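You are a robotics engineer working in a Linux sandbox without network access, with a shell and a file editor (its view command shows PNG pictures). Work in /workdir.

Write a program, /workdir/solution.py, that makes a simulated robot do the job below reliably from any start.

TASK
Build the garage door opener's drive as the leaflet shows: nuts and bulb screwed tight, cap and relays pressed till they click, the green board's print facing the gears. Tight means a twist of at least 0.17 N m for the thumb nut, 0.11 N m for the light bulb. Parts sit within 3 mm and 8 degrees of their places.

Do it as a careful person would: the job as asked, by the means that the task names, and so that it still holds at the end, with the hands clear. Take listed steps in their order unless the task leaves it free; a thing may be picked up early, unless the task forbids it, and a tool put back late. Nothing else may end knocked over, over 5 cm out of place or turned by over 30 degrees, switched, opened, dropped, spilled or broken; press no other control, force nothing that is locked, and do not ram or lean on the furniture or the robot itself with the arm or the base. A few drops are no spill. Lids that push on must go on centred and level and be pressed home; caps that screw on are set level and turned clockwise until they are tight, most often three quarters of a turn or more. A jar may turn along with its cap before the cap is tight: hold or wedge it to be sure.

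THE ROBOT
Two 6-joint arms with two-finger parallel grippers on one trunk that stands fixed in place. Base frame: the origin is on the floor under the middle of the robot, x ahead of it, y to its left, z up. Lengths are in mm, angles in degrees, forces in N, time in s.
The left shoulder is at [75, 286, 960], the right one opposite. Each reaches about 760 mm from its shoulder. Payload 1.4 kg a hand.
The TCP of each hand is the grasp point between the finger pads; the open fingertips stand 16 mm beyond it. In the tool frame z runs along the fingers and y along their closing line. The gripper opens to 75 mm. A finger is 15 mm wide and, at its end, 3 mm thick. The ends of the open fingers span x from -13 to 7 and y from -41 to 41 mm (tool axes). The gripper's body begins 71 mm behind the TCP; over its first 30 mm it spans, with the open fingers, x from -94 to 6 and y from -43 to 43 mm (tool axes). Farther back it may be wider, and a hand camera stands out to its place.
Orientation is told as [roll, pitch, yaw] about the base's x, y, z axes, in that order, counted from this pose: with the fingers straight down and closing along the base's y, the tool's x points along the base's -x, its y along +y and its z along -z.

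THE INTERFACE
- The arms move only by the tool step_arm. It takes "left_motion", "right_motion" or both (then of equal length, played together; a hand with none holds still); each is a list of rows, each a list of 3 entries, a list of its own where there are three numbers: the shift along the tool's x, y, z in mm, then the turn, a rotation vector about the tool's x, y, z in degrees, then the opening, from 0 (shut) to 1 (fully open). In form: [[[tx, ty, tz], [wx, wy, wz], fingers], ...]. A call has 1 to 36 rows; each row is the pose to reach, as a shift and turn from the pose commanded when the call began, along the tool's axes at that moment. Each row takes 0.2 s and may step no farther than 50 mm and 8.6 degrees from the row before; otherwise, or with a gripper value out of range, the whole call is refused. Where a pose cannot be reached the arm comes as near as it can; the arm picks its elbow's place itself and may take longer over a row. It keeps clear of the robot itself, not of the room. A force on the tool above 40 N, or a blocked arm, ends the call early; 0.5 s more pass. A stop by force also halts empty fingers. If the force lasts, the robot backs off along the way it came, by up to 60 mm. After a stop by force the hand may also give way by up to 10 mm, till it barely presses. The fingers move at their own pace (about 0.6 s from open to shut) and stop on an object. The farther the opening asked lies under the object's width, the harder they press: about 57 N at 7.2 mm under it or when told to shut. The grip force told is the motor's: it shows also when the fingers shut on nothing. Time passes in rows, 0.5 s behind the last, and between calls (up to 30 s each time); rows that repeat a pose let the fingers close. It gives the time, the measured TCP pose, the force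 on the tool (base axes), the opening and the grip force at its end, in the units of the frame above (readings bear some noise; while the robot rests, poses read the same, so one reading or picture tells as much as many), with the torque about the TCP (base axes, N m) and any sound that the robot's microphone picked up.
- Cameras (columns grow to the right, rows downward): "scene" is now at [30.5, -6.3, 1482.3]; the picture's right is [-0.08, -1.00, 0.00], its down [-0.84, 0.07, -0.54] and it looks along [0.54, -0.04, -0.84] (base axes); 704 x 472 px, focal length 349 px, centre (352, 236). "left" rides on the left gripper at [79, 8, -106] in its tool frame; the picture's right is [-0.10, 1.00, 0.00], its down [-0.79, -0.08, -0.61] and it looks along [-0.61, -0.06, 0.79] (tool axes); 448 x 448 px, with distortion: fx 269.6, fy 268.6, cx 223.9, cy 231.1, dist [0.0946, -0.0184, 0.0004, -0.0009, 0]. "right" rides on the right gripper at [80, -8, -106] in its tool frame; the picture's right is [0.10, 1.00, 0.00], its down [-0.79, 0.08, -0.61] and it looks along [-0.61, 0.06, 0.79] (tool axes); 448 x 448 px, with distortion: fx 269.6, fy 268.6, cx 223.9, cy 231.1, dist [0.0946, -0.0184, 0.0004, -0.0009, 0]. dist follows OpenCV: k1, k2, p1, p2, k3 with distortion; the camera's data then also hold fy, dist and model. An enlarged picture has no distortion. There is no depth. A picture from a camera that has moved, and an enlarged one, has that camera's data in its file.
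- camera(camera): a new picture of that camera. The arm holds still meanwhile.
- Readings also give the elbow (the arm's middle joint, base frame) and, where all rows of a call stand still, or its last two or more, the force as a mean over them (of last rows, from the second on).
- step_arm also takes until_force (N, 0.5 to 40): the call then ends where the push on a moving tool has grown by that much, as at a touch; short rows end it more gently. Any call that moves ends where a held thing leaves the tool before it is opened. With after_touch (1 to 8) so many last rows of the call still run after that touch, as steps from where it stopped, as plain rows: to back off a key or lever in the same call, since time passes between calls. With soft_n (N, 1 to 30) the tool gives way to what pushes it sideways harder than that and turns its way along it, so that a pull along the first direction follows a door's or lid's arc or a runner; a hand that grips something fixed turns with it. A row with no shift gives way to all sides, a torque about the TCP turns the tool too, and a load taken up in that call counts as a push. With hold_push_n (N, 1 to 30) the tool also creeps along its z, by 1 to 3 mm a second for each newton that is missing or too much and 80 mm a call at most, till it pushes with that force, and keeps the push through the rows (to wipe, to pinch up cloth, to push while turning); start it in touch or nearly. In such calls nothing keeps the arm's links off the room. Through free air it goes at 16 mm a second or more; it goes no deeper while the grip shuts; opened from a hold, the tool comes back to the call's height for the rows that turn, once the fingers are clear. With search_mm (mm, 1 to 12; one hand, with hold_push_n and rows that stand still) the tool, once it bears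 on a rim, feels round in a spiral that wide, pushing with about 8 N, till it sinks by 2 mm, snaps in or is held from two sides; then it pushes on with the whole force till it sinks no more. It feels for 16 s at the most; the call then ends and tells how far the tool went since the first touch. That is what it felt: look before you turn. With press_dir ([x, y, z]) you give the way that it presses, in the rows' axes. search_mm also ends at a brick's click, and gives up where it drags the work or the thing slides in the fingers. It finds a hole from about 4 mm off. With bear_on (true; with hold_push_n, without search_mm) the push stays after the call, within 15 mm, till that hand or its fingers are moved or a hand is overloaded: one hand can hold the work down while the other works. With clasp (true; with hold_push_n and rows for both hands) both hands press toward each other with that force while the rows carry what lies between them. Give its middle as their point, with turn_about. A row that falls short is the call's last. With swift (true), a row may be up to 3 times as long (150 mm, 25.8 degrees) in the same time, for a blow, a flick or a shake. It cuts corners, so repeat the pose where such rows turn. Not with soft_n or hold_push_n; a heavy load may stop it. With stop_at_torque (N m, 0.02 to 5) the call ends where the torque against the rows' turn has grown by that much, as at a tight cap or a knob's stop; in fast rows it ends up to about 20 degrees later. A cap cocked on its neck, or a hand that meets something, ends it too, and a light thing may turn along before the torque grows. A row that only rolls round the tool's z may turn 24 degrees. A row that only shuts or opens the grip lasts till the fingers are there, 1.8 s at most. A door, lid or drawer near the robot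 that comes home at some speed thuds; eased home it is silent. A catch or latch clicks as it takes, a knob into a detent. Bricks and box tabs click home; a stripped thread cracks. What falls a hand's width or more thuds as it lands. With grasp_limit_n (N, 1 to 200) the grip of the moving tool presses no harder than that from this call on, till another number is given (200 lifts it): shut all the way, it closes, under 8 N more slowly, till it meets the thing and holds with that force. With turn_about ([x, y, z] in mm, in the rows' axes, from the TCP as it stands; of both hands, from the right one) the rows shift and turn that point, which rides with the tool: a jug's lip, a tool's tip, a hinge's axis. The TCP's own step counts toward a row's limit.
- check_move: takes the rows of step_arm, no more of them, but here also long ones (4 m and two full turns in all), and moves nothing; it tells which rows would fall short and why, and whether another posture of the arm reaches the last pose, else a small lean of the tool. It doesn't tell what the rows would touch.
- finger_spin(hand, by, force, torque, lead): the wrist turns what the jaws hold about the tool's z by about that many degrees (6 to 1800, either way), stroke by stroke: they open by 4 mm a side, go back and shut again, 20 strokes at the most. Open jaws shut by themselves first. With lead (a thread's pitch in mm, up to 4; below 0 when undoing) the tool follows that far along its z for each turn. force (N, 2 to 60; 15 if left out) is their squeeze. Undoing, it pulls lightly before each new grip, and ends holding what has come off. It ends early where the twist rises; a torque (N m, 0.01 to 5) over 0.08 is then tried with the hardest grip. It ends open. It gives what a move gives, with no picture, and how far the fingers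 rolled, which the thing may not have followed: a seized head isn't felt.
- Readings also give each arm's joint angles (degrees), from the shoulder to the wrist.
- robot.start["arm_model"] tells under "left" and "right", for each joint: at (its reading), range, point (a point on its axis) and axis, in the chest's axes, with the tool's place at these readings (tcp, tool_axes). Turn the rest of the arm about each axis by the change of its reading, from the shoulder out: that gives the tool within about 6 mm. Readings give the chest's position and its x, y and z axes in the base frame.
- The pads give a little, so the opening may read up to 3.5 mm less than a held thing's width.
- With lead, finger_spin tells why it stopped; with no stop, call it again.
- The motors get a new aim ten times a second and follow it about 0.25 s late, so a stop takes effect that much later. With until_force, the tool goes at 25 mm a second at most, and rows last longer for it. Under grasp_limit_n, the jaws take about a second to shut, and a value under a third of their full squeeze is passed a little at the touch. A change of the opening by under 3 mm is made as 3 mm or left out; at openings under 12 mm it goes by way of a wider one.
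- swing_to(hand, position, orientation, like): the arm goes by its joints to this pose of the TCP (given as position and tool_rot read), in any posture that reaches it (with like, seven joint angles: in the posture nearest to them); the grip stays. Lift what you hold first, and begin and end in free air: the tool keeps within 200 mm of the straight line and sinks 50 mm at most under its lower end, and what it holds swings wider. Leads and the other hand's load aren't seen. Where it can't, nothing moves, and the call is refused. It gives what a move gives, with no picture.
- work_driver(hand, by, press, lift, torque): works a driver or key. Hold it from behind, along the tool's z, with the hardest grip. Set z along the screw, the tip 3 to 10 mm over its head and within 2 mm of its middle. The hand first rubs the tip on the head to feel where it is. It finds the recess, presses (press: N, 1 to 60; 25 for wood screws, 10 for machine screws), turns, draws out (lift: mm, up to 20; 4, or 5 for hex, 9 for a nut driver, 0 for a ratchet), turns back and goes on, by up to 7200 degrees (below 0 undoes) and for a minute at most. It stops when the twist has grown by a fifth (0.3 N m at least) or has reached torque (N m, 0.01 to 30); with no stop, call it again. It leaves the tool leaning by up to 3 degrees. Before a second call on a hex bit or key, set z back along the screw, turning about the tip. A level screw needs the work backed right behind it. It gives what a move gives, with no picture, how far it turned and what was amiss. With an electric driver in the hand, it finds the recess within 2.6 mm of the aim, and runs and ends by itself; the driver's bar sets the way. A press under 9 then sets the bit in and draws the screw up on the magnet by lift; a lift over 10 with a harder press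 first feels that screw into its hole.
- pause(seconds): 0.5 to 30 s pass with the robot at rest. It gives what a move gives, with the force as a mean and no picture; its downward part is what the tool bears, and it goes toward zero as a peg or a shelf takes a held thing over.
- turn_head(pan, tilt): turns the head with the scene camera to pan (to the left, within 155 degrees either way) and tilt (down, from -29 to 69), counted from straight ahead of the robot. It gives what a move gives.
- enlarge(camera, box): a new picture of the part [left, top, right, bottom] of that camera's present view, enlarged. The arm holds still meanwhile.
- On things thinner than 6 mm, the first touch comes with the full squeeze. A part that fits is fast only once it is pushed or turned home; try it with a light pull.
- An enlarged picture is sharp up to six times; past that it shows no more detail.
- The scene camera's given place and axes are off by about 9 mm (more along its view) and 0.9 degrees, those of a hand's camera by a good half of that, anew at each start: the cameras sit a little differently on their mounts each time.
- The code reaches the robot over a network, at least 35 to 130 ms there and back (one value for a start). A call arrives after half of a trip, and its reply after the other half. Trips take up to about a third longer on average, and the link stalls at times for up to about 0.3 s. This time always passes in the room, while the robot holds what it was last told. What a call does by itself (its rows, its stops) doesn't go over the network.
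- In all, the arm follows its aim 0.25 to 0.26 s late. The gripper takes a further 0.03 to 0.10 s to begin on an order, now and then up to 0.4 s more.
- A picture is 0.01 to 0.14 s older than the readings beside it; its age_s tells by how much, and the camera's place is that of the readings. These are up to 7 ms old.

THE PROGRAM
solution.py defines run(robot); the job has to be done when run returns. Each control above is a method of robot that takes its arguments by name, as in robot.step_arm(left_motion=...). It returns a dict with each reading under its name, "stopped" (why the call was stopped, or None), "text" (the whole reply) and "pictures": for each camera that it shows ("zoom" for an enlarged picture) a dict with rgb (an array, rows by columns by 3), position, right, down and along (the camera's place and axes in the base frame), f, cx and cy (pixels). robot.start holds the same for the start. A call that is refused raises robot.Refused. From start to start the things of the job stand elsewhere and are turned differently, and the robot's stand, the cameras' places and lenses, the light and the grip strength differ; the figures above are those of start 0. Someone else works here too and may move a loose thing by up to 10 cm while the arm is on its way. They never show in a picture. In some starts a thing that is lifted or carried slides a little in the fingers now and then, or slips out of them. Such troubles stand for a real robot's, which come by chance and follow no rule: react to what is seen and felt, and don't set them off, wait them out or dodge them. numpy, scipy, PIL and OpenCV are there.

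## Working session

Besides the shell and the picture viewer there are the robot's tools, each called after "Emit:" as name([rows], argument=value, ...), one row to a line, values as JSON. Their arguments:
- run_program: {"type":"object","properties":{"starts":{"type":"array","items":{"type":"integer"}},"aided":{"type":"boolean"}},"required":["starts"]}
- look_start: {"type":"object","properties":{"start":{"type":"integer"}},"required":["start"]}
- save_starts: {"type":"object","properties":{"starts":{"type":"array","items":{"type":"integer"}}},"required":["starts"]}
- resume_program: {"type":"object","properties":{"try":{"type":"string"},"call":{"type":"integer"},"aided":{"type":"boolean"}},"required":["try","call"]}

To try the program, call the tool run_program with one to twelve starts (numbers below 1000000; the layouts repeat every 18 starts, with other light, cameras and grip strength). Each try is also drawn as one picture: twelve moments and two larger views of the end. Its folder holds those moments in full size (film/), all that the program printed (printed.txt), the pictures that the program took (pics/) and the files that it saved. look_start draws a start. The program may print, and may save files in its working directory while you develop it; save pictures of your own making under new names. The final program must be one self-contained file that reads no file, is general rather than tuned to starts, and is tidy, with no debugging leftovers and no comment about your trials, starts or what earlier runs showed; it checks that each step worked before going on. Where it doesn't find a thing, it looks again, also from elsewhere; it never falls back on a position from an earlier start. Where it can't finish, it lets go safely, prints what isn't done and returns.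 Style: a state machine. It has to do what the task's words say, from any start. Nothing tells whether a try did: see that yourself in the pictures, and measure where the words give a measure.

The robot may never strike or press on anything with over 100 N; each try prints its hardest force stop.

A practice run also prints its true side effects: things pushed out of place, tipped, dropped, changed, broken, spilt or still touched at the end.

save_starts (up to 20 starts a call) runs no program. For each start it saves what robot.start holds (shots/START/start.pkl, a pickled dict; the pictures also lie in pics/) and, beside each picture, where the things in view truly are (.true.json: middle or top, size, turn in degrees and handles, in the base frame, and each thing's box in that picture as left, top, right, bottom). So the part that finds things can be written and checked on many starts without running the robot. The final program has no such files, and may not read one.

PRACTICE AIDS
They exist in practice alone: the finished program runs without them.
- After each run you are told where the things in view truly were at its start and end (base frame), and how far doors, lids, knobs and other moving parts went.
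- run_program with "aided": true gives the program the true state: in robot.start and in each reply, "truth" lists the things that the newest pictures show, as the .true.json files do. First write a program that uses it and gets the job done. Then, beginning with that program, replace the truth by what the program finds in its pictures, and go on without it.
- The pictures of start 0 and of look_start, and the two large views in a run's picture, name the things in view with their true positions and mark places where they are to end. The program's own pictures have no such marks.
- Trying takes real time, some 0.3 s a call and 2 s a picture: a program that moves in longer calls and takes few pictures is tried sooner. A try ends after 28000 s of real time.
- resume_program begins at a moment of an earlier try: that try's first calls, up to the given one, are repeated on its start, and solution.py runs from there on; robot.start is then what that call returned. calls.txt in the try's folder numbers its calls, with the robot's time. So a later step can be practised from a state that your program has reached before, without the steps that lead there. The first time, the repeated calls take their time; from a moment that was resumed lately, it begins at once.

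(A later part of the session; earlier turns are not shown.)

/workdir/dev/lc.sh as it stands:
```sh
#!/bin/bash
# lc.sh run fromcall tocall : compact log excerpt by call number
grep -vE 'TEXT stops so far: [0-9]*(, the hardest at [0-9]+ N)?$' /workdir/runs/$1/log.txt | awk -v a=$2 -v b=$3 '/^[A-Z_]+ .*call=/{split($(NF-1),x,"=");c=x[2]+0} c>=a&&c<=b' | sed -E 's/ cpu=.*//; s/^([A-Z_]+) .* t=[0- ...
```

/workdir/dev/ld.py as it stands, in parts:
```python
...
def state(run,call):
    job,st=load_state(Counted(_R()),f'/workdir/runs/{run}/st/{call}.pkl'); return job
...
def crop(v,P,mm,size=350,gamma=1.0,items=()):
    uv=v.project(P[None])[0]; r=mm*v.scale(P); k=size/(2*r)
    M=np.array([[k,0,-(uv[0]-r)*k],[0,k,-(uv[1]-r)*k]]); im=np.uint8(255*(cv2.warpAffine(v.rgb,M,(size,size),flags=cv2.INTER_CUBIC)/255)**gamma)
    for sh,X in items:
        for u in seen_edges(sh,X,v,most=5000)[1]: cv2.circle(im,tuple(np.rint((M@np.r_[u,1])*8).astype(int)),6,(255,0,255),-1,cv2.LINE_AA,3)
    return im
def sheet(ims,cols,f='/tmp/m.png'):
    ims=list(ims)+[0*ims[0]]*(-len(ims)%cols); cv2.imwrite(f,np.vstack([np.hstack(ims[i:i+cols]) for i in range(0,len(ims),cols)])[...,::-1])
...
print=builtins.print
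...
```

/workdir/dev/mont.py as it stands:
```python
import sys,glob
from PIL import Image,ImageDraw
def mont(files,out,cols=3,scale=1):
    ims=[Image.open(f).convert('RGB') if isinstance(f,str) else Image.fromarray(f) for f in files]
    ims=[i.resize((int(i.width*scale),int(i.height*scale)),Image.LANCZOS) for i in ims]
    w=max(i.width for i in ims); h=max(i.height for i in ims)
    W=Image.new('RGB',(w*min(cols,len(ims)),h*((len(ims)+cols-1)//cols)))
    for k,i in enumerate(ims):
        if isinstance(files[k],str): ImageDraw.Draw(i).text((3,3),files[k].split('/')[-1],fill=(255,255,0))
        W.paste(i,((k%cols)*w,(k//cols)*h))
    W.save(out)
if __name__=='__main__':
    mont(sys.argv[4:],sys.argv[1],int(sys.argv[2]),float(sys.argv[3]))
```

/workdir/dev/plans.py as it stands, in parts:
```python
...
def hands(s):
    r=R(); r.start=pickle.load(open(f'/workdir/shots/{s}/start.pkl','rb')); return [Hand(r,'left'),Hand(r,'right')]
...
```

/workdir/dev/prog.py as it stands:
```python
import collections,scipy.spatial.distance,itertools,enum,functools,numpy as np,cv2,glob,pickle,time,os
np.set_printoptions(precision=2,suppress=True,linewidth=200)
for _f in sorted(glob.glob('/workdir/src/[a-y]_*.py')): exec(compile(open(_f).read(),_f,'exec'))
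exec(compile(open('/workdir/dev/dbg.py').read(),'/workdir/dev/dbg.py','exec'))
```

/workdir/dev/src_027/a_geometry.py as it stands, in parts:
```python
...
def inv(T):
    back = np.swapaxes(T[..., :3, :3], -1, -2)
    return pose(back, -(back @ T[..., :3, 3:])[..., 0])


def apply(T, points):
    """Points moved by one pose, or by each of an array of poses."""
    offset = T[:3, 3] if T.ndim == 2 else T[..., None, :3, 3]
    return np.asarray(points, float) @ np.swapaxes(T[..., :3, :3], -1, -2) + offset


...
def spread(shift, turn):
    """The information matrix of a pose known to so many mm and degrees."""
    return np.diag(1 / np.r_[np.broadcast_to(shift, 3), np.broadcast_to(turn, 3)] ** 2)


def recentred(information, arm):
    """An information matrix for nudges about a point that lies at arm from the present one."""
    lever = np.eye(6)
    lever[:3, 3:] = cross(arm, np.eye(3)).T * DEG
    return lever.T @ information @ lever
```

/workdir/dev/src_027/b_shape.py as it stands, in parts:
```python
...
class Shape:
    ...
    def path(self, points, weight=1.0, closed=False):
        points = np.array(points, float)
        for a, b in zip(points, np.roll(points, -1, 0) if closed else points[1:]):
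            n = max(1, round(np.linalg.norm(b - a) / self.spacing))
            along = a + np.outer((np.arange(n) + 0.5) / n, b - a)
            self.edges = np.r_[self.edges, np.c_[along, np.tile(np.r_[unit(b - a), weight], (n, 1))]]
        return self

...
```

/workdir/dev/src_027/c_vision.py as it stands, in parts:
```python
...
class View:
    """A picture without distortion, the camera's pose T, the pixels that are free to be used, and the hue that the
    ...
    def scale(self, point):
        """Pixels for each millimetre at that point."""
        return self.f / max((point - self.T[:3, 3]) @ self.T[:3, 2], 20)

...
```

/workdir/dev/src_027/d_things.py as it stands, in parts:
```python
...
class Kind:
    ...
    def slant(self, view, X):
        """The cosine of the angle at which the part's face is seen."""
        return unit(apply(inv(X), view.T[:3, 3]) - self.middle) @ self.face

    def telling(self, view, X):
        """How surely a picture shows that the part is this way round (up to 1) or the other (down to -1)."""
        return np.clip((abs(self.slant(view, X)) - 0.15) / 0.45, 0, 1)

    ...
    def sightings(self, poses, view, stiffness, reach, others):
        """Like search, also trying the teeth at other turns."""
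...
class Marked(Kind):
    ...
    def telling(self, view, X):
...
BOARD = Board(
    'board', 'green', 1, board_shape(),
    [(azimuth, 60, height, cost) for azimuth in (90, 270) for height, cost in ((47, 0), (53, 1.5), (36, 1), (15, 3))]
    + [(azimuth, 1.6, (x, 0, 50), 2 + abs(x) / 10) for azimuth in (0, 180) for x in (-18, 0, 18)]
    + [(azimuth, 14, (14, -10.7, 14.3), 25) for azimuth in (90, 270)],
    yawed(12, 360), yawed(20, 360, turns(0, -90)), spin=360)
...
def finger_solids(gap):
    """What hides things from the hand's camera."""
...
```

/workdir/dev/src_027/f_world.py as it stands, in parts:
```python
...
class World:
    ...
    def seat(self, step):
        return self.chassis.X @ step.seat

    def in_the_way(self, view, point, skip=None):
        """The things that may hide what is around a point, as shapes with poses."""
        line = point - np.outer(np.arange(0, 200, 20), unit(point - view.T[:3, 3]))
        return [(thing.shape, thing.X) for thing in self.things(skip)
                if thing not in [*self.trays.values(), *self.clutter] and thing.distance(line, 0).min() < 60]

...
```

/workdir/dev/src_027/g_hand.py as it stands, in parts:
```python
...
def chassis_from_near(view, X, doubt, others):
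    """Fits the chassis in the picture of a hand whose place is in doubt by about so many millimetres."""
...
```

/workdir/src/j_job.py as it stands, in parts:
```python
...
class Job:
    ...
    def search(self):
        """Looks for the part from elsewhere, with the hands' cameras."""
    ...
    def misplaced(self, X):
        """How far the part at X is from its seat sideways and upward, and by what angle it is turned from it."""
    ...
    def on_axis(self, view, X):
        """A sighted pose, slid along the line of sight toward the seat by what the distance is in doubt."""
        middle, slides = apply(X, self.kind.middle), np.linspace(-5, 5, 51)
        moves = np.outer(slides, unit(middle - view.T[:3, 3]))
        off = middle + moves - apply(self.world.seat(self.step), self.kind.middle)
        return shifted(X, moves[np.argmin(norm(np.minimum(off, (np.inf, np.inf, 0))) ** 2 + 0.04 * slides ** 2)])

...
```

View /tmp/m1.png

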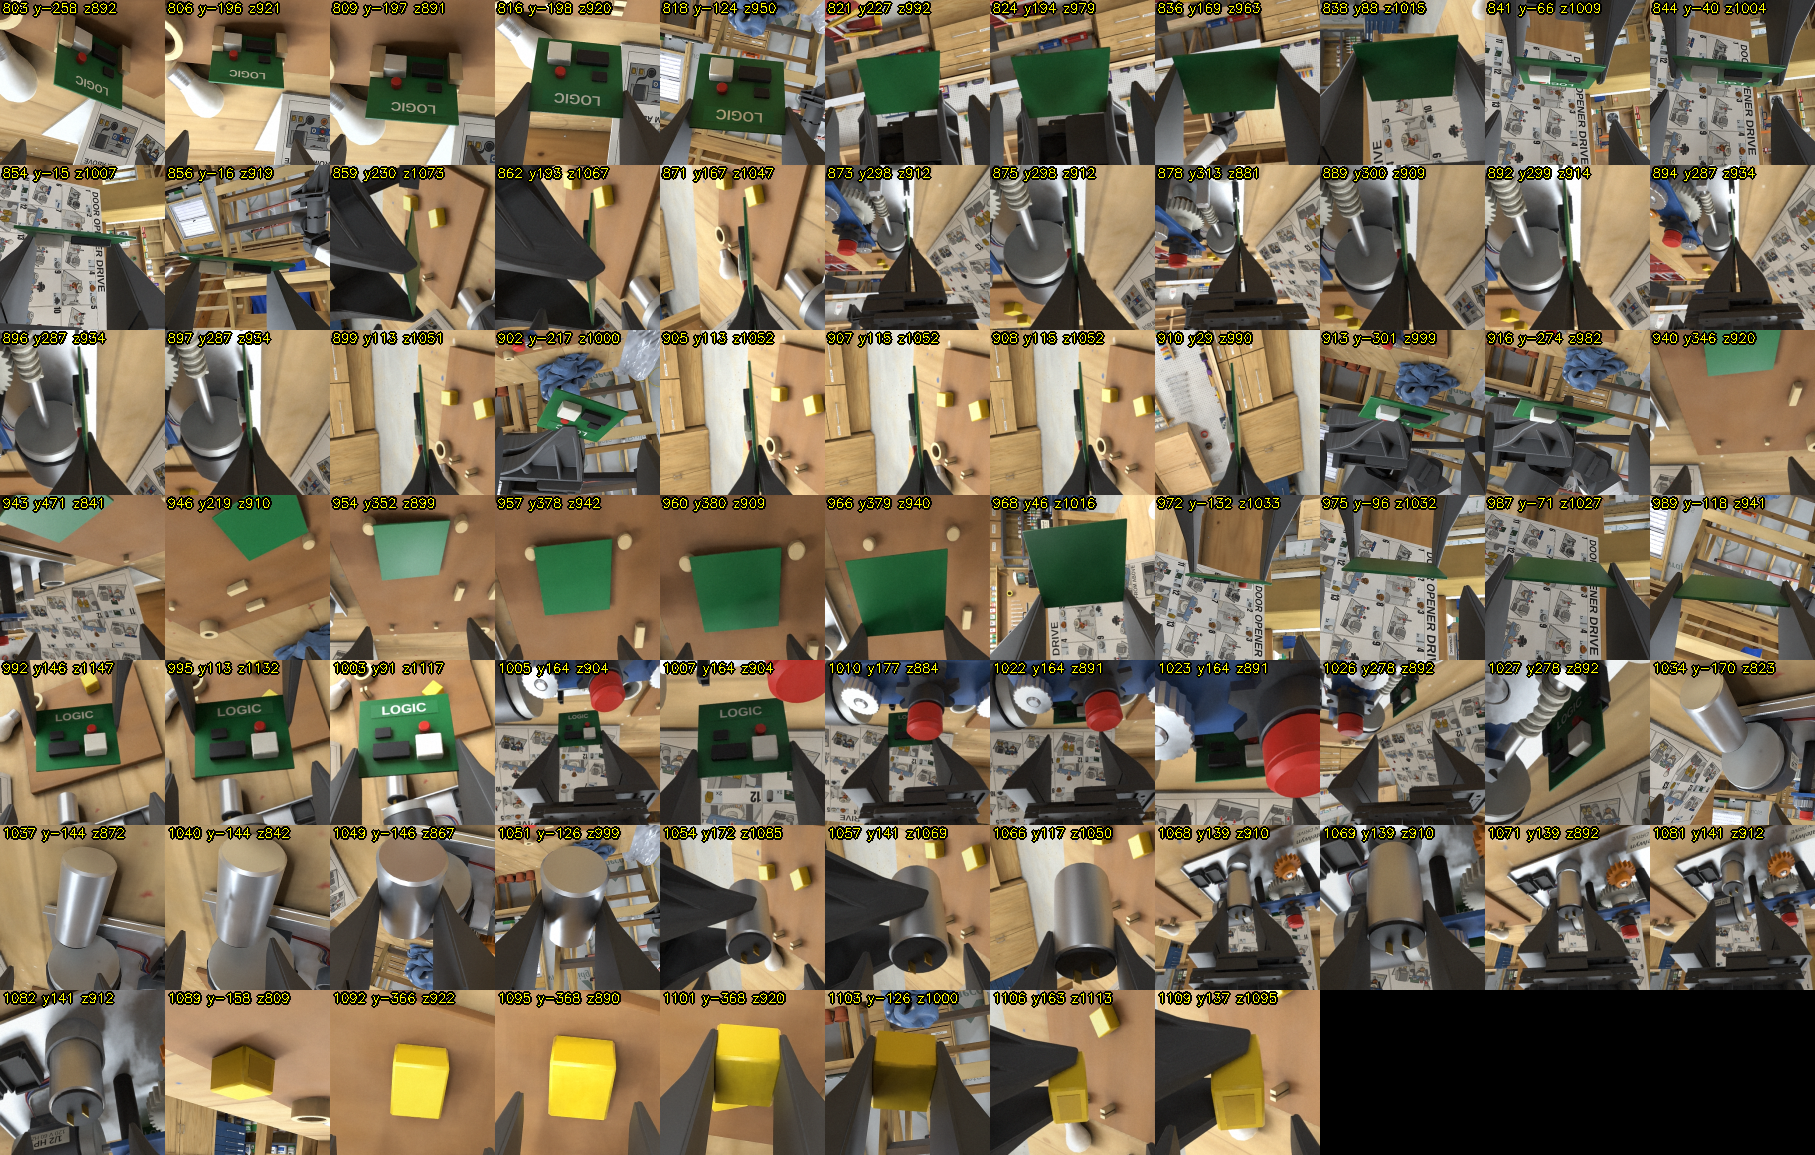

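View /tmp/m2.png

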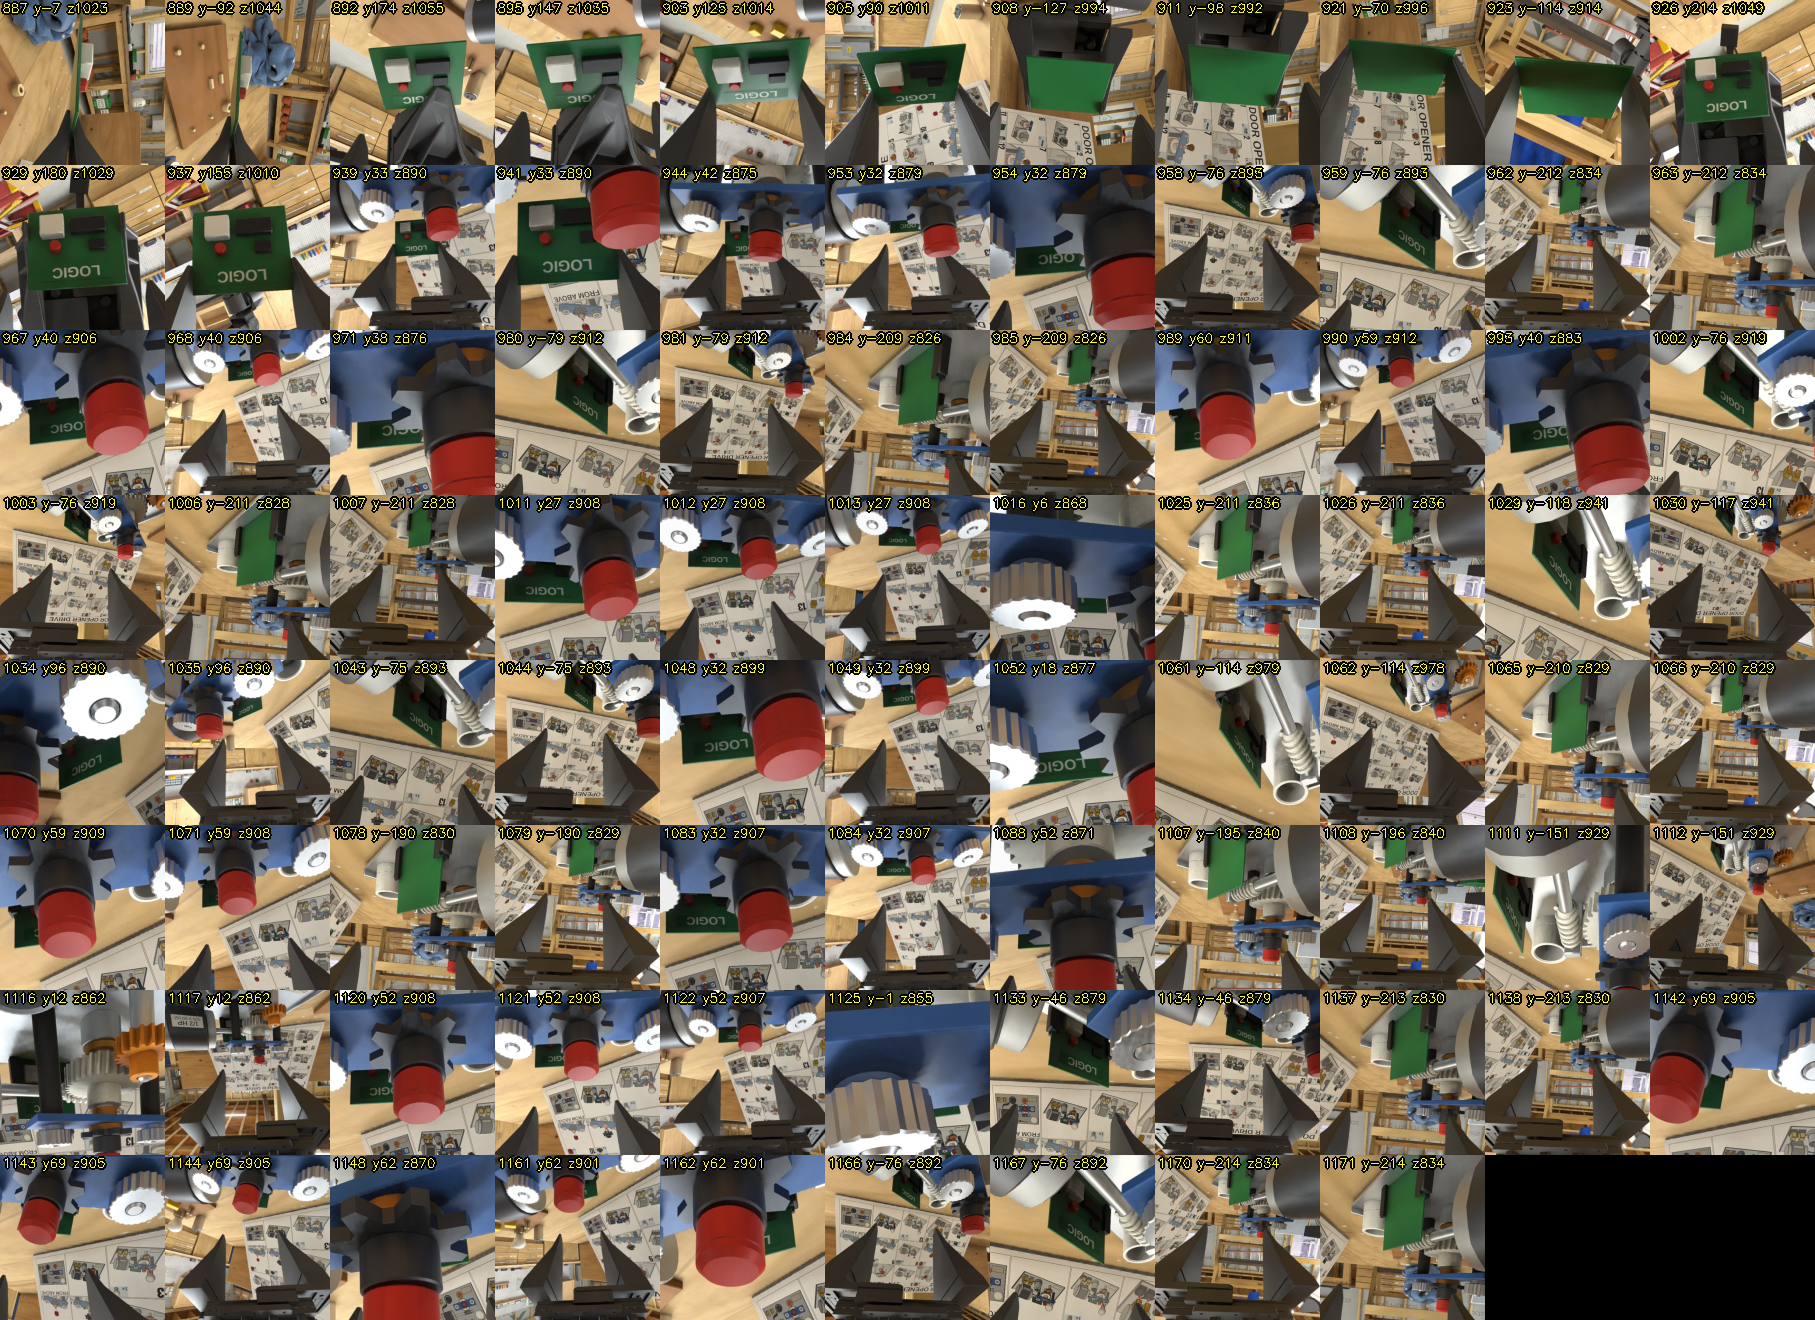

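View /tmp/m3.png

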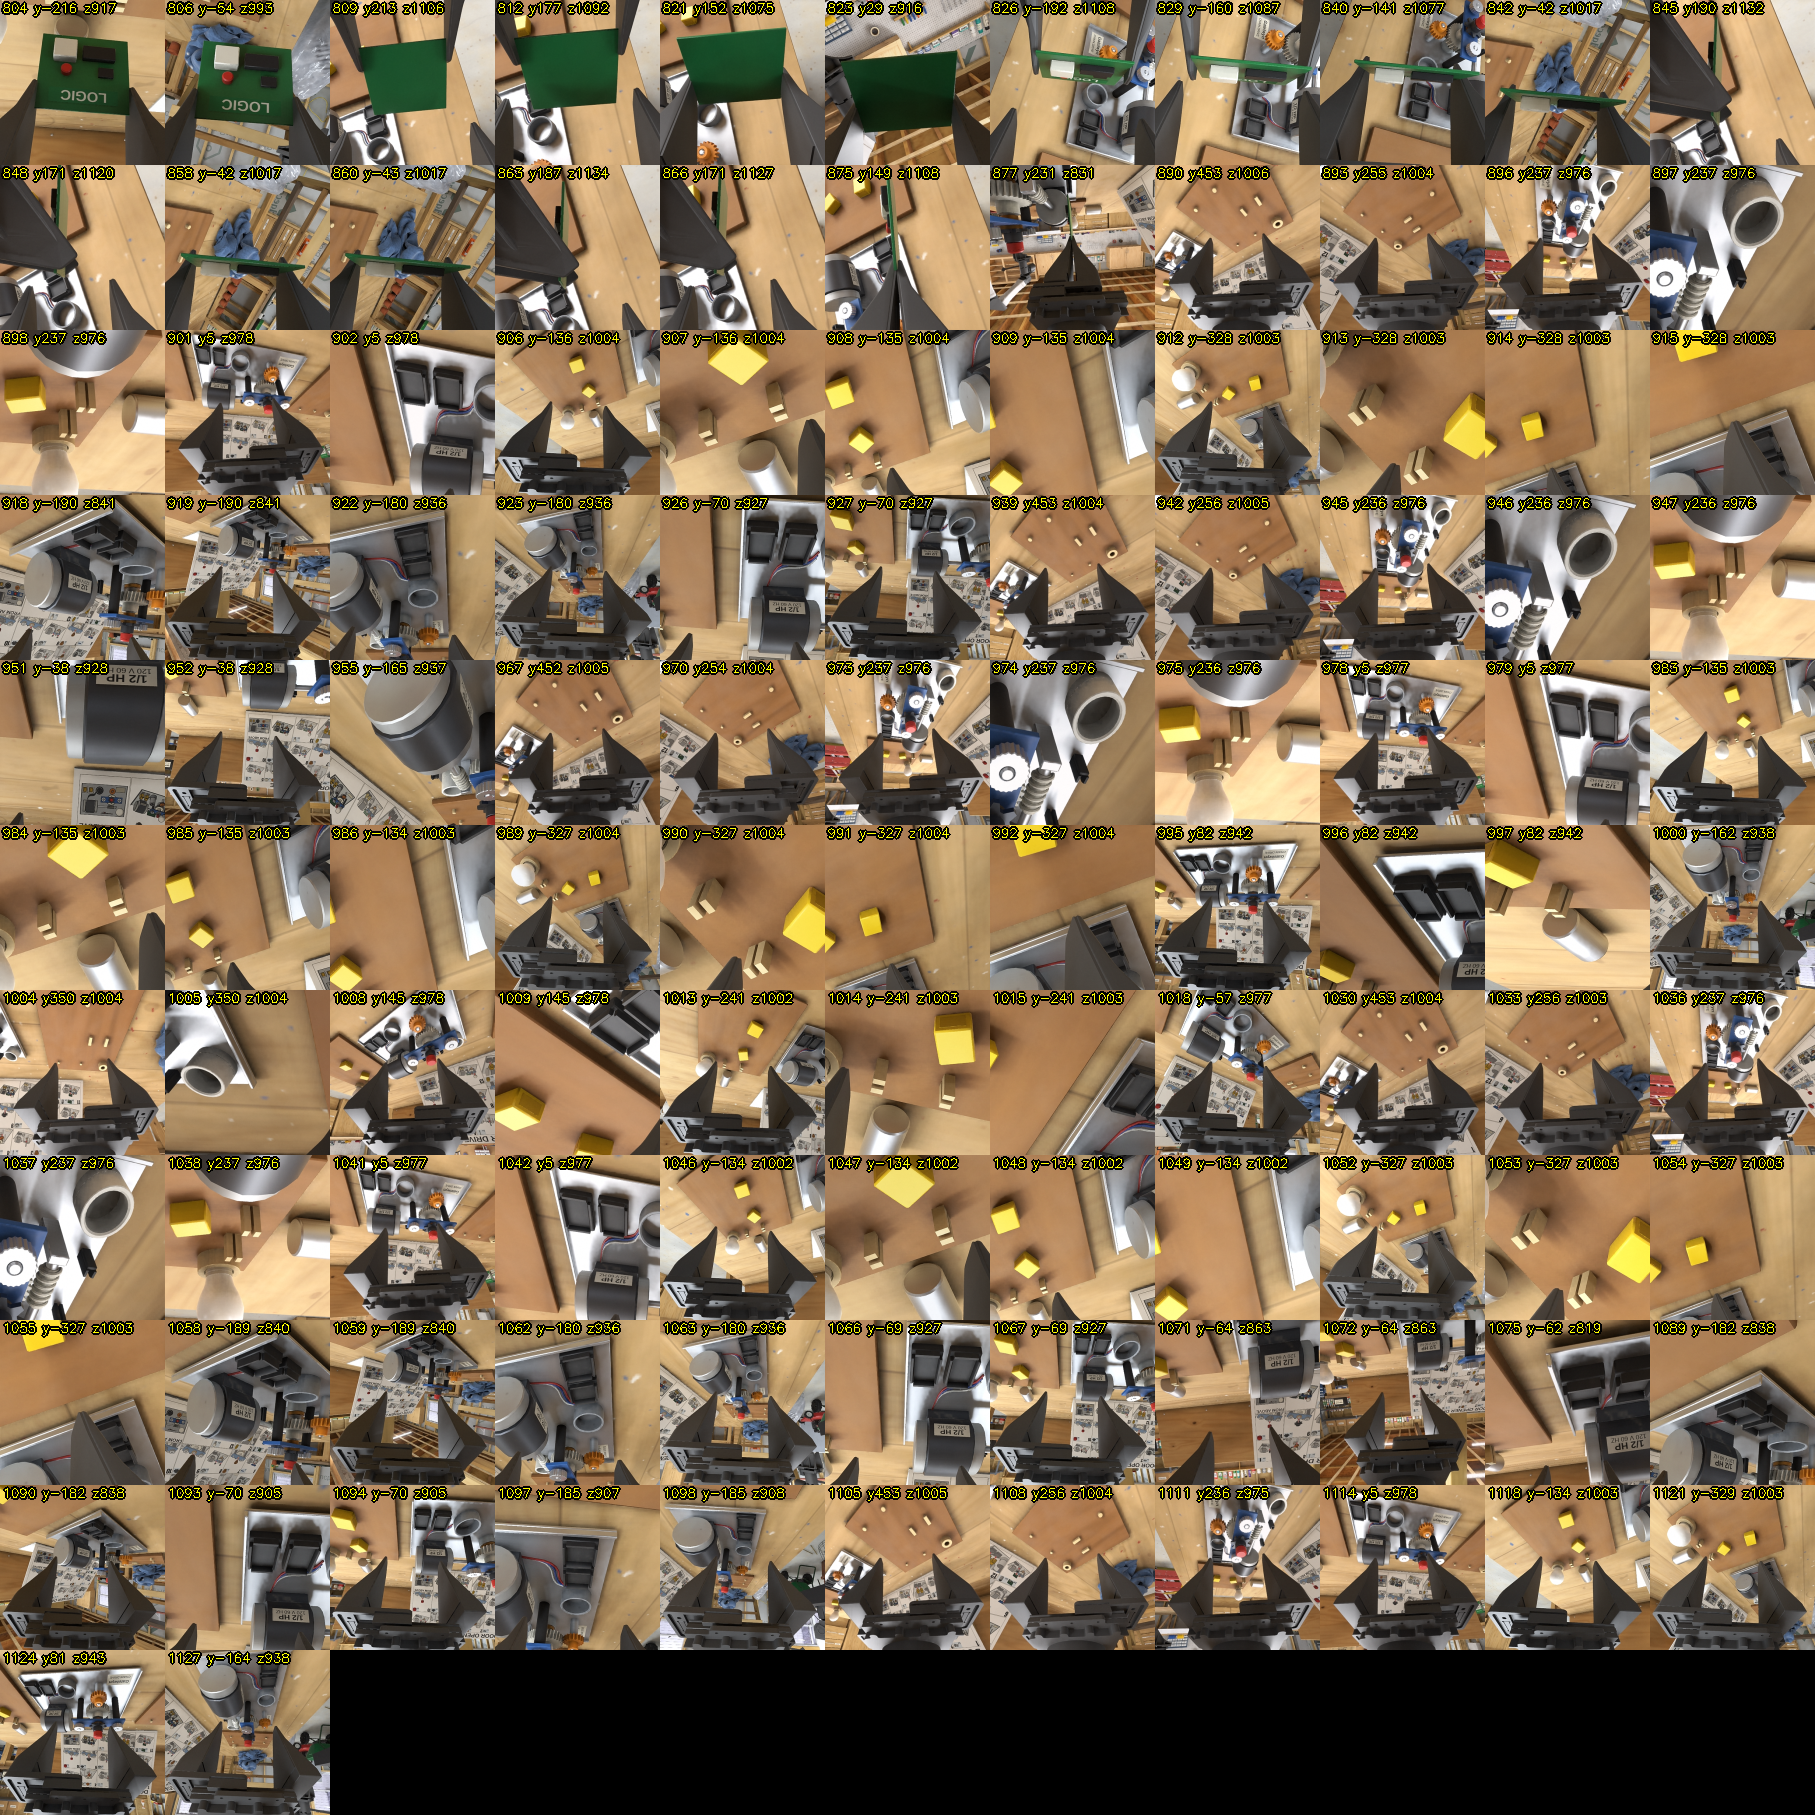

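View /tmp/m4.png

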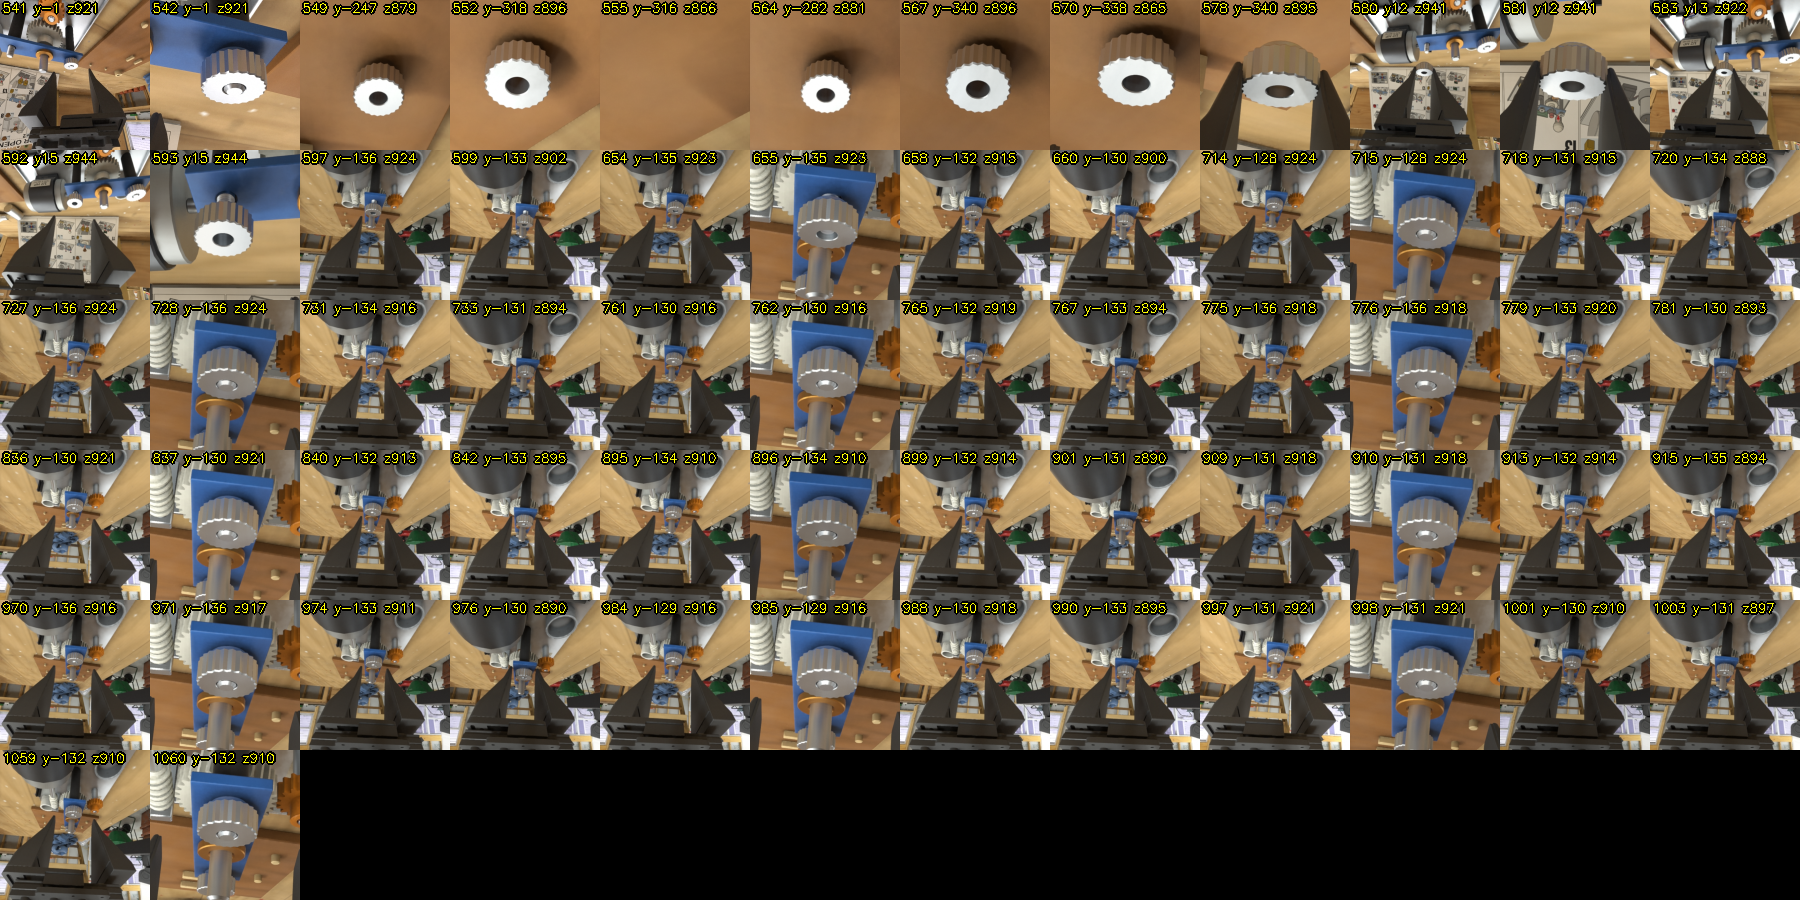

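```bash
cd /workdir/runs; awk 'NR>1{d=$2-p} {p=$2} $1>=596 && $1<=900 {printf "%s:%s%.1f ", $1, substr($4,1,2), d}' 027_start96/calls.txt | fold -w 220; echo; ../dev/lc.sh 026_start78 600 760 | cut -c1-1300 | grep -A12 "^SCREW" | head -14; echo; grep -h "screwing" 026_*/log.txt | awk '{print $2,$3,$4,$5}' | sort | uniq -c; sed -n 873,892p 027_start104/calls.txt | tr '\n' ';'; grep -h "closed .* 1.60" 02[2-6]*/log.txt | awk '{print $2}' | tr '\n' ' '
```

```text
596:sw0.8 597:en0.1 598:st1.6 599:en0.1 600:st0.8 601:st1.2 602:st6.6 603:st1.2 604:st0.9 605:st4.9 606:st1.2 607:st5.4 608:st1.1 609:st1.0 610:st4.4 611:st1.1 612:st6.6 613:st1.2 614:st1.0 615:st4.3 616:st1.2 617:st5.0 
618:st1.1 619:st1.0 620:st4.4 621:st1.2 622:st6.2 623:st1.1 624:st0.8 625:st4.4 626:st1.1 627:st5.4 628:st1.2 629:st0.9 630:st4.5 631:st1.2 632:st6.2 633:st1.2 634:st0.9 635:st4.4 636:st1.2 637:st5.8 638:st1.1 639:st1.0 
640:st4.4 641:st1.1 642:st7.0 643:st1.2 644:st1.0 645:st4.3 646:st1.2 647:st7.4 648:st1.3 649:st1.0 650:st4.3 651:st1.2 652:st1.6 653:st0.9 654:en0.1 655:en0.2 656:st1.8 657:st1.6 658:en0.0 659:st1.7 660:en0.1 661:st0.8 
662:st1.4 663:st5.0 664:st1.2 665:st0.9 666:st4.4 667:st1.2 668:st4.9 669:st1.2 670:st0.8 671:st4.4 672:st1.1 673:st5.8 674:st1.3 675:st1.0 676:st4.3 677:st1.2 678:st5.8 679:st1.2 680:st0.9 681:st4.4 682:st1.2 683:st5.4 
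684:st1.1 685:st1.0 686:st4.5 687:st1.2 688:st5.3 689:st1.2 690:st1.0 691:st4.4 692:st1.3 693:st5.8 694:st1.2 695:st1.0 696:st4.3 697:st1.2 698:st7.4 699:st1.1 700:st1.0 701:st4.4 702:st1.4 703:st4.6 704:sw0.8 705:st0.9 
706:st3.0 707:st1.3 708:st6.8 709:sw0.8 710:st1.0 711:st4.3 712:st1.6 713:st1.0 714:en0.0 715:en0.2 716:st1.8 717:st1.5 718:en0.1 719:st1.7 720:en0.1 721:st0.9 722:st1.7 723:pa1.5 724:st1.0 725:st1.6 726:st1.0 727:en0.0 
728:en0.2 729:st2.1 730:st1.7 731:en0.1 732:st1.9 733:en0.0 734:st0.9 735:st1.2 736:st5.9 737:sw0.8 738:st0.8 739:st3.9 740:st1.2 741:st5.3 742:sw0.7 743:st1.0 744:st3.6 745:st0.9 746:st5.5 747:sw0.8 748:st0.9 749:st5.2 
750:st1.0 751:st5.0 752:sw0.8 753:st1.0 754:st4.9 755:st1.0 756:pa1.6 757:st1.1 758:st1.0 759:st1.6 760:st1.0 761:en0.0 762:en0.2 763:st2.0 764:st1.6 765:en0.1 766:st1.9 767:en0.0 768:st1.0 769:st1.0 770:pa1.5 771:st1.2 
772:st1.3 773:st1.8 774:st0.9 775:en0.1 776:en0.1 777:st1.7 778:st1.7 779:en0.0 780:st1.9 781:en0.0 782:st0.9 783:st1.2 784:st6.9 785:st1.4 786:st1.0 787:st4.4 788:st1.1 789:st5.4 790:sw0.8 791:st1.0 792:st3.9 793:st1.0 
794:st4.6 795:sw0.7 796:st0.8 797:st3.6 798:st0.9 799:st6.2 800:sw0.8 801:st0.9 802:st3.4 803:st1.2 804:st4.8 805:sw0.8 806:st1.0 807:st3.4 808:st1.0 809:st4.7 810:sw0.8 811:st1.0 812:st4.6 813:st0.9 814:st5.3 815:sw0.8 
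816:st0.9 817:st3.4 818:st1.0 819:st4.8 820:sw0.8 821:st0.9 822:st4.6 823:st1.0 824:st5.5 825:sw0.8 826:st1.0 827:st4.5 828:st1.0 829:st5.2 830:sw0.7 831:st1.0 832:st4.6 833:st1.3 834:st1.8 835:st1.0 836:en0.1 837:en0.1 
838:st1.6 839:st1.4 840:en0.1 841:st1.6 842:en0.1 843:st1.3 844:st8.0 845:sw0.8 846:st0.9 847:st4.2 848:st1.2 849:st6.2 850:st1.2 851:st1.0 852:st4.4 853:st1.0 854:st4.8 855:sw0.8 856:st1.0 857:st3.6 858:st0.9 859:st5.6 
860:sw0.7 861:st0.8 862:st4.6 863:st0.9 864:st6.2 865:sw0.8 866:st0.9 867:st3.4 868:st1.0 869:st5.7 870:sw0.7 871:st1.0 872:st3.4 873:st1.0 874:st4.5 875:sw0.7 876:st1.0 877:st3.6 878:st1.0 879:st6.6 880:sw0.8 881:st1.0 
882:st4.2 883:st1.0 884:st5.4 885:sw0.8 886:st1.0 887:st3.3 888:st1.0 889:st5.7 890:sw0.8 891:st1.0 892:st3.5 893:st1.6 894:st1.0 895:en0.0 896:en0.2 897:st1.6 898:st1.7 899:en0.0 900:st1.7 
SCREW@627 | screwing right [180.0 60.0] 35.00 3.60 | #120 bearings r 0.63 597 [-1.3 -2.3 -0.9] | #121 bearings r 0.64 587 [2.5 0.7 1.2] | stroke 44.00 False 17 0.08 | stroke 44.00 False 17 0.05 | stroke 44.00 False 17 0.00 | stroke 44.00 False 17 0.05 | lag r [0.1 -0.2 1.2 -0.5 -0.2 -0.2] | stroke 44.00 False 17 0.11 | stroke 44.00 False 17 0.11 | stroke 44.00 False 17 0.02 | stroke 44.00 False 17 0.06 | TEXT stopped in row 7 (right hand): the torque grew by the amount asked | stroke 44.00 True 5 -0.07 | TEXT stopped in row 3 (right hand): the torque grew by the amount asked | stroke 44.00 True 0 -0.11 
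VERIFY@683 | #122 bearings r 0.63 617 [-2.1 -0.6 0.4] | #123 sight r 0.59 100 [-0.33 0.91 -0.64] turn 0.90 | verify 0.59 [0.02 -0.13 0.02] [0.19 0.02 0.89] 
NEXT@686 
LOCATE@686 | chassis 0.76 715.20 [-0.45 0.05 -0.00 -0.00 -0.00 0.19] 
STUDY@690 | #124 sight r 0.76 169 [1.1 -3.1 4.9] turn 1.50 
APPROACH@693 | #125 sight r 0.74 169 [0.3 -2.0 0.8] turn 0.20 | pick right 2.19 lean 30 width 21.60 35.60 seat 1.78 tilt 1.73 [437.1 -402.0 767.8] | #126 sight r 0.74 168 [-1.3 -0.3 -1.0] turn 0.20 
GRASP@699 | reached [-1.1 1.0 -0.1] | closed 20.80 21.60 [-1.0 1.3 -0.1] 
INSPECT@705 | #127 sight r 0.73 151 [0.89 -0.25 0.56] turn 0.80 | seat cost 1.76 0.00 held [7.9 -0.1 23.8] [-0.49 -0.00 -0.87] 
CARRY@706 | #128 bearings r 0.69 354 [1.8 -1.7 0.1] | #129 sight r 0.65 151 [-0.19 -0.32 0.17] turn 0.20 
INSERT@709 | #130 bearings r 0.68 356 [-0.26 -0.38 -0.25] | aligned [0.1 0.8 29.6] | lowered 0 [0.0 -1.1 16.4] | lowered 0 [0.38 -0.26 -0.74] 
RELEASE@715 
VERIFY@717 | #131 bearings r 0.68 350 [0.13 -0.18 -0.21] | #132 sight r 0.54 142 [-0.19 -0.49 0.53] turn 1.60 | verify 0.54 [-0.06 0.18 0.13] [0.1 0.1 1.6] 
NEXT@720 

      2 left [105.0 15.0] 30.00
      4 left [105.0 30.0] 35.00
      4 left [120.0 0.0] 30.00
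      2 left [120.0 60.0] 40.00
      3 left [120.0 75.0] 40.00
      2 left [135.0 0.0] 20.00
      5 left [135.0 0.0] 30.00
      2 left [135.0 15.0] 35.00
      1 left [135.0 30.0] 30.00
      3 left [135.0 45.0] 30.00
      2 left [150.0 30.0] 35.00
      6 left [465.0 330.0] 10.00
      2 left [480.0 345.0] 10.00
      2 left [480.0 345.0] 20.00
      2 left [480.0 345.0] 30.00
      2 left [90.0 15.0] 35.00
      3 right [135.0 90.0] 35.00
      2 right [150.0 15.0] 10.00
      3 right [165.0 120.0] 35.00
      1 right [165.0 30.0] 10.00
      1 right [180.0 45.0] 10.00
      2 right [180.0 60.0] 30.00
      4 right [180.0 60.0] 35.00
      2 right [180.0 60.0] 40.00
      4 right [180.0 75.0] 30.00
      3 right [195.0 105.0] 30.00
      2 right [195.0 60.0] 10.00
      4 right [210.0 90.0] 35.00
873 1422.8 s step_arm;874 1427.8 s step_arm;875 1427.9 s enlarge;876 1434.3 s step_arm;877 1434.4 s enlarge;878 1434.5 s enlarge;879 1439.8 s step_arm;880 1439.9 s enlarge;881 1439.9 s enlarge;882 1440.1 s enlarge;883 1440.5 s enlarge;884 1441.1 s enlarge;885 1442.2 s enlarge;886 1442.8 s enlarge;887 1443.6 s enlarge;888 1445.3 s step_arm;889 1449.0 s step_arm;890 1449.0 s enlarge;891 1449.9 s step_arm;892 1453.9 s step_arm;2.50 0.60 0.60 0.60 0.60 0.60 0.60 0.70 0.60 0.60 0.60 0.70 0.90 0.60 0.60 0.40 0.70 0.70 0.70 0.60 0.80 0.40 0.60 
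```

```bash
cd /workdir/dev; export OMP_NUM_THREADS=1; cat >> ld.py <<'E'
def raw(run,call,steady=False):
    r=f'/workdir/runs/{run}'; calls=[int(l.split()[0]) for l in open(r+'/calls.txt') if 'enlarge' in l]; P=sorted(glob.glob(r+'/pics/*_zoom.png'),key=lambda p:int(os.path.basename(p).split('_')[0]))
    f=dict(zip(calls[::-1],P[::-1]))[call]; p=json.load(open(f[:-4]+'.json')); p['rgb']=np.array(Image.open(f).convert('RGB')); return View(p,steady)
E
cat > /tmp/a.py <<'E'
from ld import *
np.set_printoptions(precision=1,suppress=True)
L=open('/workdir/runs/026_start70/log.txt').read()
import re
c=int(re.search(r'CARRY board t=\d+ call=(\d+)',L)[1]); job=state('026_start70',c); w=job.world; ims=[]
for cb,cs in ((953,954),(958,959),(962,963),(981,980),(985,984),(1166,1167),(1170,1171)):
    v=raw('027_start88',cb); h=job.hands[0]; tool=v.T@inv(h.mount)
    others=[(finger_solids(75),tool)]+[(t.shape,t.X) for t in w.placed.values()]
    m=chassis_from_near(v,w.chassis.X,20,others); m=chassis_from_near(v,m.X,4,others)
    move=w.chassis.X@inv(m.X)
    s=raw('027_start88',cs); s.T=move@s.T; X=w.seat(job.step); mid=apply(X,BOARD.middle)
    s.obstacles=w.in_the_way(s,mid)+[(finger_solids(75),move@tool)]
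    k=BOARD.sightings([X],s,recentred(spread(4,(3,3,3)),X[:3,3]-mid),10*s.scale(mid),s.obstacles)[0]
    print(cb,'chassis',round(m.score,2),int(m.count),'board',round(k.score,2),int(k.count),'slant',round(BOARD.slant(s,k.X),2),'tell',round(BOARD.telling(s,k.X),2),np.array(job.misplaced(job.on_axis(s,k.X))),apply(inv(X),k.X[:3,3]))
    ims.append(crop(s,mid,60,380,.7,[(BOARD.shape,k.X)]))
sheet(ims,4)
E
PYTHONPATH=$PYTHONPATH:. python /tmp/a.py; grep -A14 "^VERIFY board" /workdir/runs/026_start{70,72,79}/log.txt | grep -v "LOCATE\|NEXT\|chassis" | cut -c19-130 | head -50
```

```text
953 chassis 0.63 31 board 0.38 88 slant 0.7 tell 0.0 [ 8.4 -1.6  2.5] [-8.   1.3 -4.6]
958 chassis 0.54 264 board 0.39 291 slant 0.5 tell 0.31 [ 7.4 10.3 10. ] [-2.2  7.4  7.1]
962 chassis 0.38 455 board 0.67 192 slant -0.58 tell 0.76 [2.6 8.8 2.6] [-2.   1.8  8. ]
981 chassis 0.52 280 board 0.33 292 slant 0.47 tell 0.26 [ 5.4 11.8  9. ] [-3.   7.   8.6]
985 chassis 0.48 508 board 0.77 185 slant -0.51 tell 0.64 [0.3 1.2 3.8] [2.9 3.  2.2]
1166 chassis 0.56 243 board 0.39 291 slant 0.5 tell 0.23 [6.8 9.8 8.9] [-1.2  7.7  6.6]
1170 chassis 0.45 504 board 0.66 219 slant -0.49 tell -0.0 [0.8 2.8 5.7] [5.4 4.2 4.8]
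start70/log.txt:VERIFY board t=1553 call=946 cpu=128
start70/log.txt-   #188 bearings r 0.73 468 [1.4 -1.2 -1.4 0.6 -0.0 -0.1]
start70/log.txt-   #189 sight r 0.85 156 [0.2 1.9 -1.7] turn 0.90
start70/log.txt-   verify 0.85 [-0.14 -0.39 -0.24] [0.70 -0.24 0.94]
start70/log.txt-STUDY capacitor t=1562 call=953 cpu=131
start70/log.txt-   lag r [-0.0 0.7 -1.2 0.8 0.6 -0.2]
start70/log.txt-   #190 sight r 0.63 220 [7.7 -4.8 -11.1] turn 0.20
start70/log.txt-   mark 0.75 1.00
start70/log.txt-   #191 sight r 0.64 235 [0.21 0.49 0.60] turn 1.80
start70/log.txt-   mark 0.44 1.00
start70/log.txt-APPROACH capacitor t=1572 call=959 cpu=133
start70/log.txt-   #192 sight r 0.64 218 [0.8 -3.6 -2.2] turn 1.10

start72/log.txt:VERIFY board t=1505 call=944 cpu=122
start72/log.txt-   #175 bearings r 0.71 467 [1.5 -1.2 -2.1 1.3 0.1 -0.5]
start72/log.txt-   #176 sight r 0.82 159 [1.0 3.1 -1.9] turn 1.10
start72/log.txt-   verify 0.82 [-0.50 0.02 0.05] [0.5 0.0 1.2]
start72/log.txt-STUDY capacitor t=1514 call=951 cpu=125
start72/log.txt-   #177 sight r 0.68 219 [-2.1 1.2 0.7] turn 0.10
start72/log.txt-   mark 0.75 1.00
start72/log.txt-APPROACH capacitor t=1519 call=954 cpu=125
start72/log.txt-   #178 sight r 0.67 219 [-1.0 -2.9 0.5] turn 0.30
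start72/log.txt-   pick right 1.22 lean 30 width 35 49 seat 0.73 tilt 0.16 [571.6 -238.7 779.5]
start72/log.txt-   #179 sight r 0.63 216 [-0.14 0.17 0.10] turn 0.10
start72/log.txt-GRASP capacitor t=1528 call=960 cpu=127

start79/log.txt:VERIFY board t=1467 call=889 cpu=104
start79/log.txt-   #171 bearings r 0.65 94 [-0.9 0.4 0.1 0.9 1.1 -0.4]
start79/log.txt-   #172 sight r 0.60 170 [-2.6 1.1 0.0] turn 1.10
start79/log.txt-   mark 0.74 1.00
start79/log.txt-   verify 0.60 [0.0 -1.9 -1.4] [1.3 -1.4 1.5]
start79/log.txt-STUDY capacitor t=1474 call=896 cpu=106
start79/log.txt-   #173 sight r 0.62 216 [-1.1 1.1 -0.3] turn 0.40
start79/log.txt-   mark 0.63 1.00
start79/log.txt-APPROACH capacitor t=1480 call=899 cpu=107
start79/log.txt-   #174 sight r 0.61 207 [-0.37 -0.26 0.00] turn 0.20
start79/log.txt-   pick right 2.15 lean 40 width 35 49 seat 1.31 tilt 0.40 [680.8 -268.5 770.4]
start79/log.txt-   #175 sight r 0.58 224 [0.6 -3.1 -0.5] turn 1.10
```

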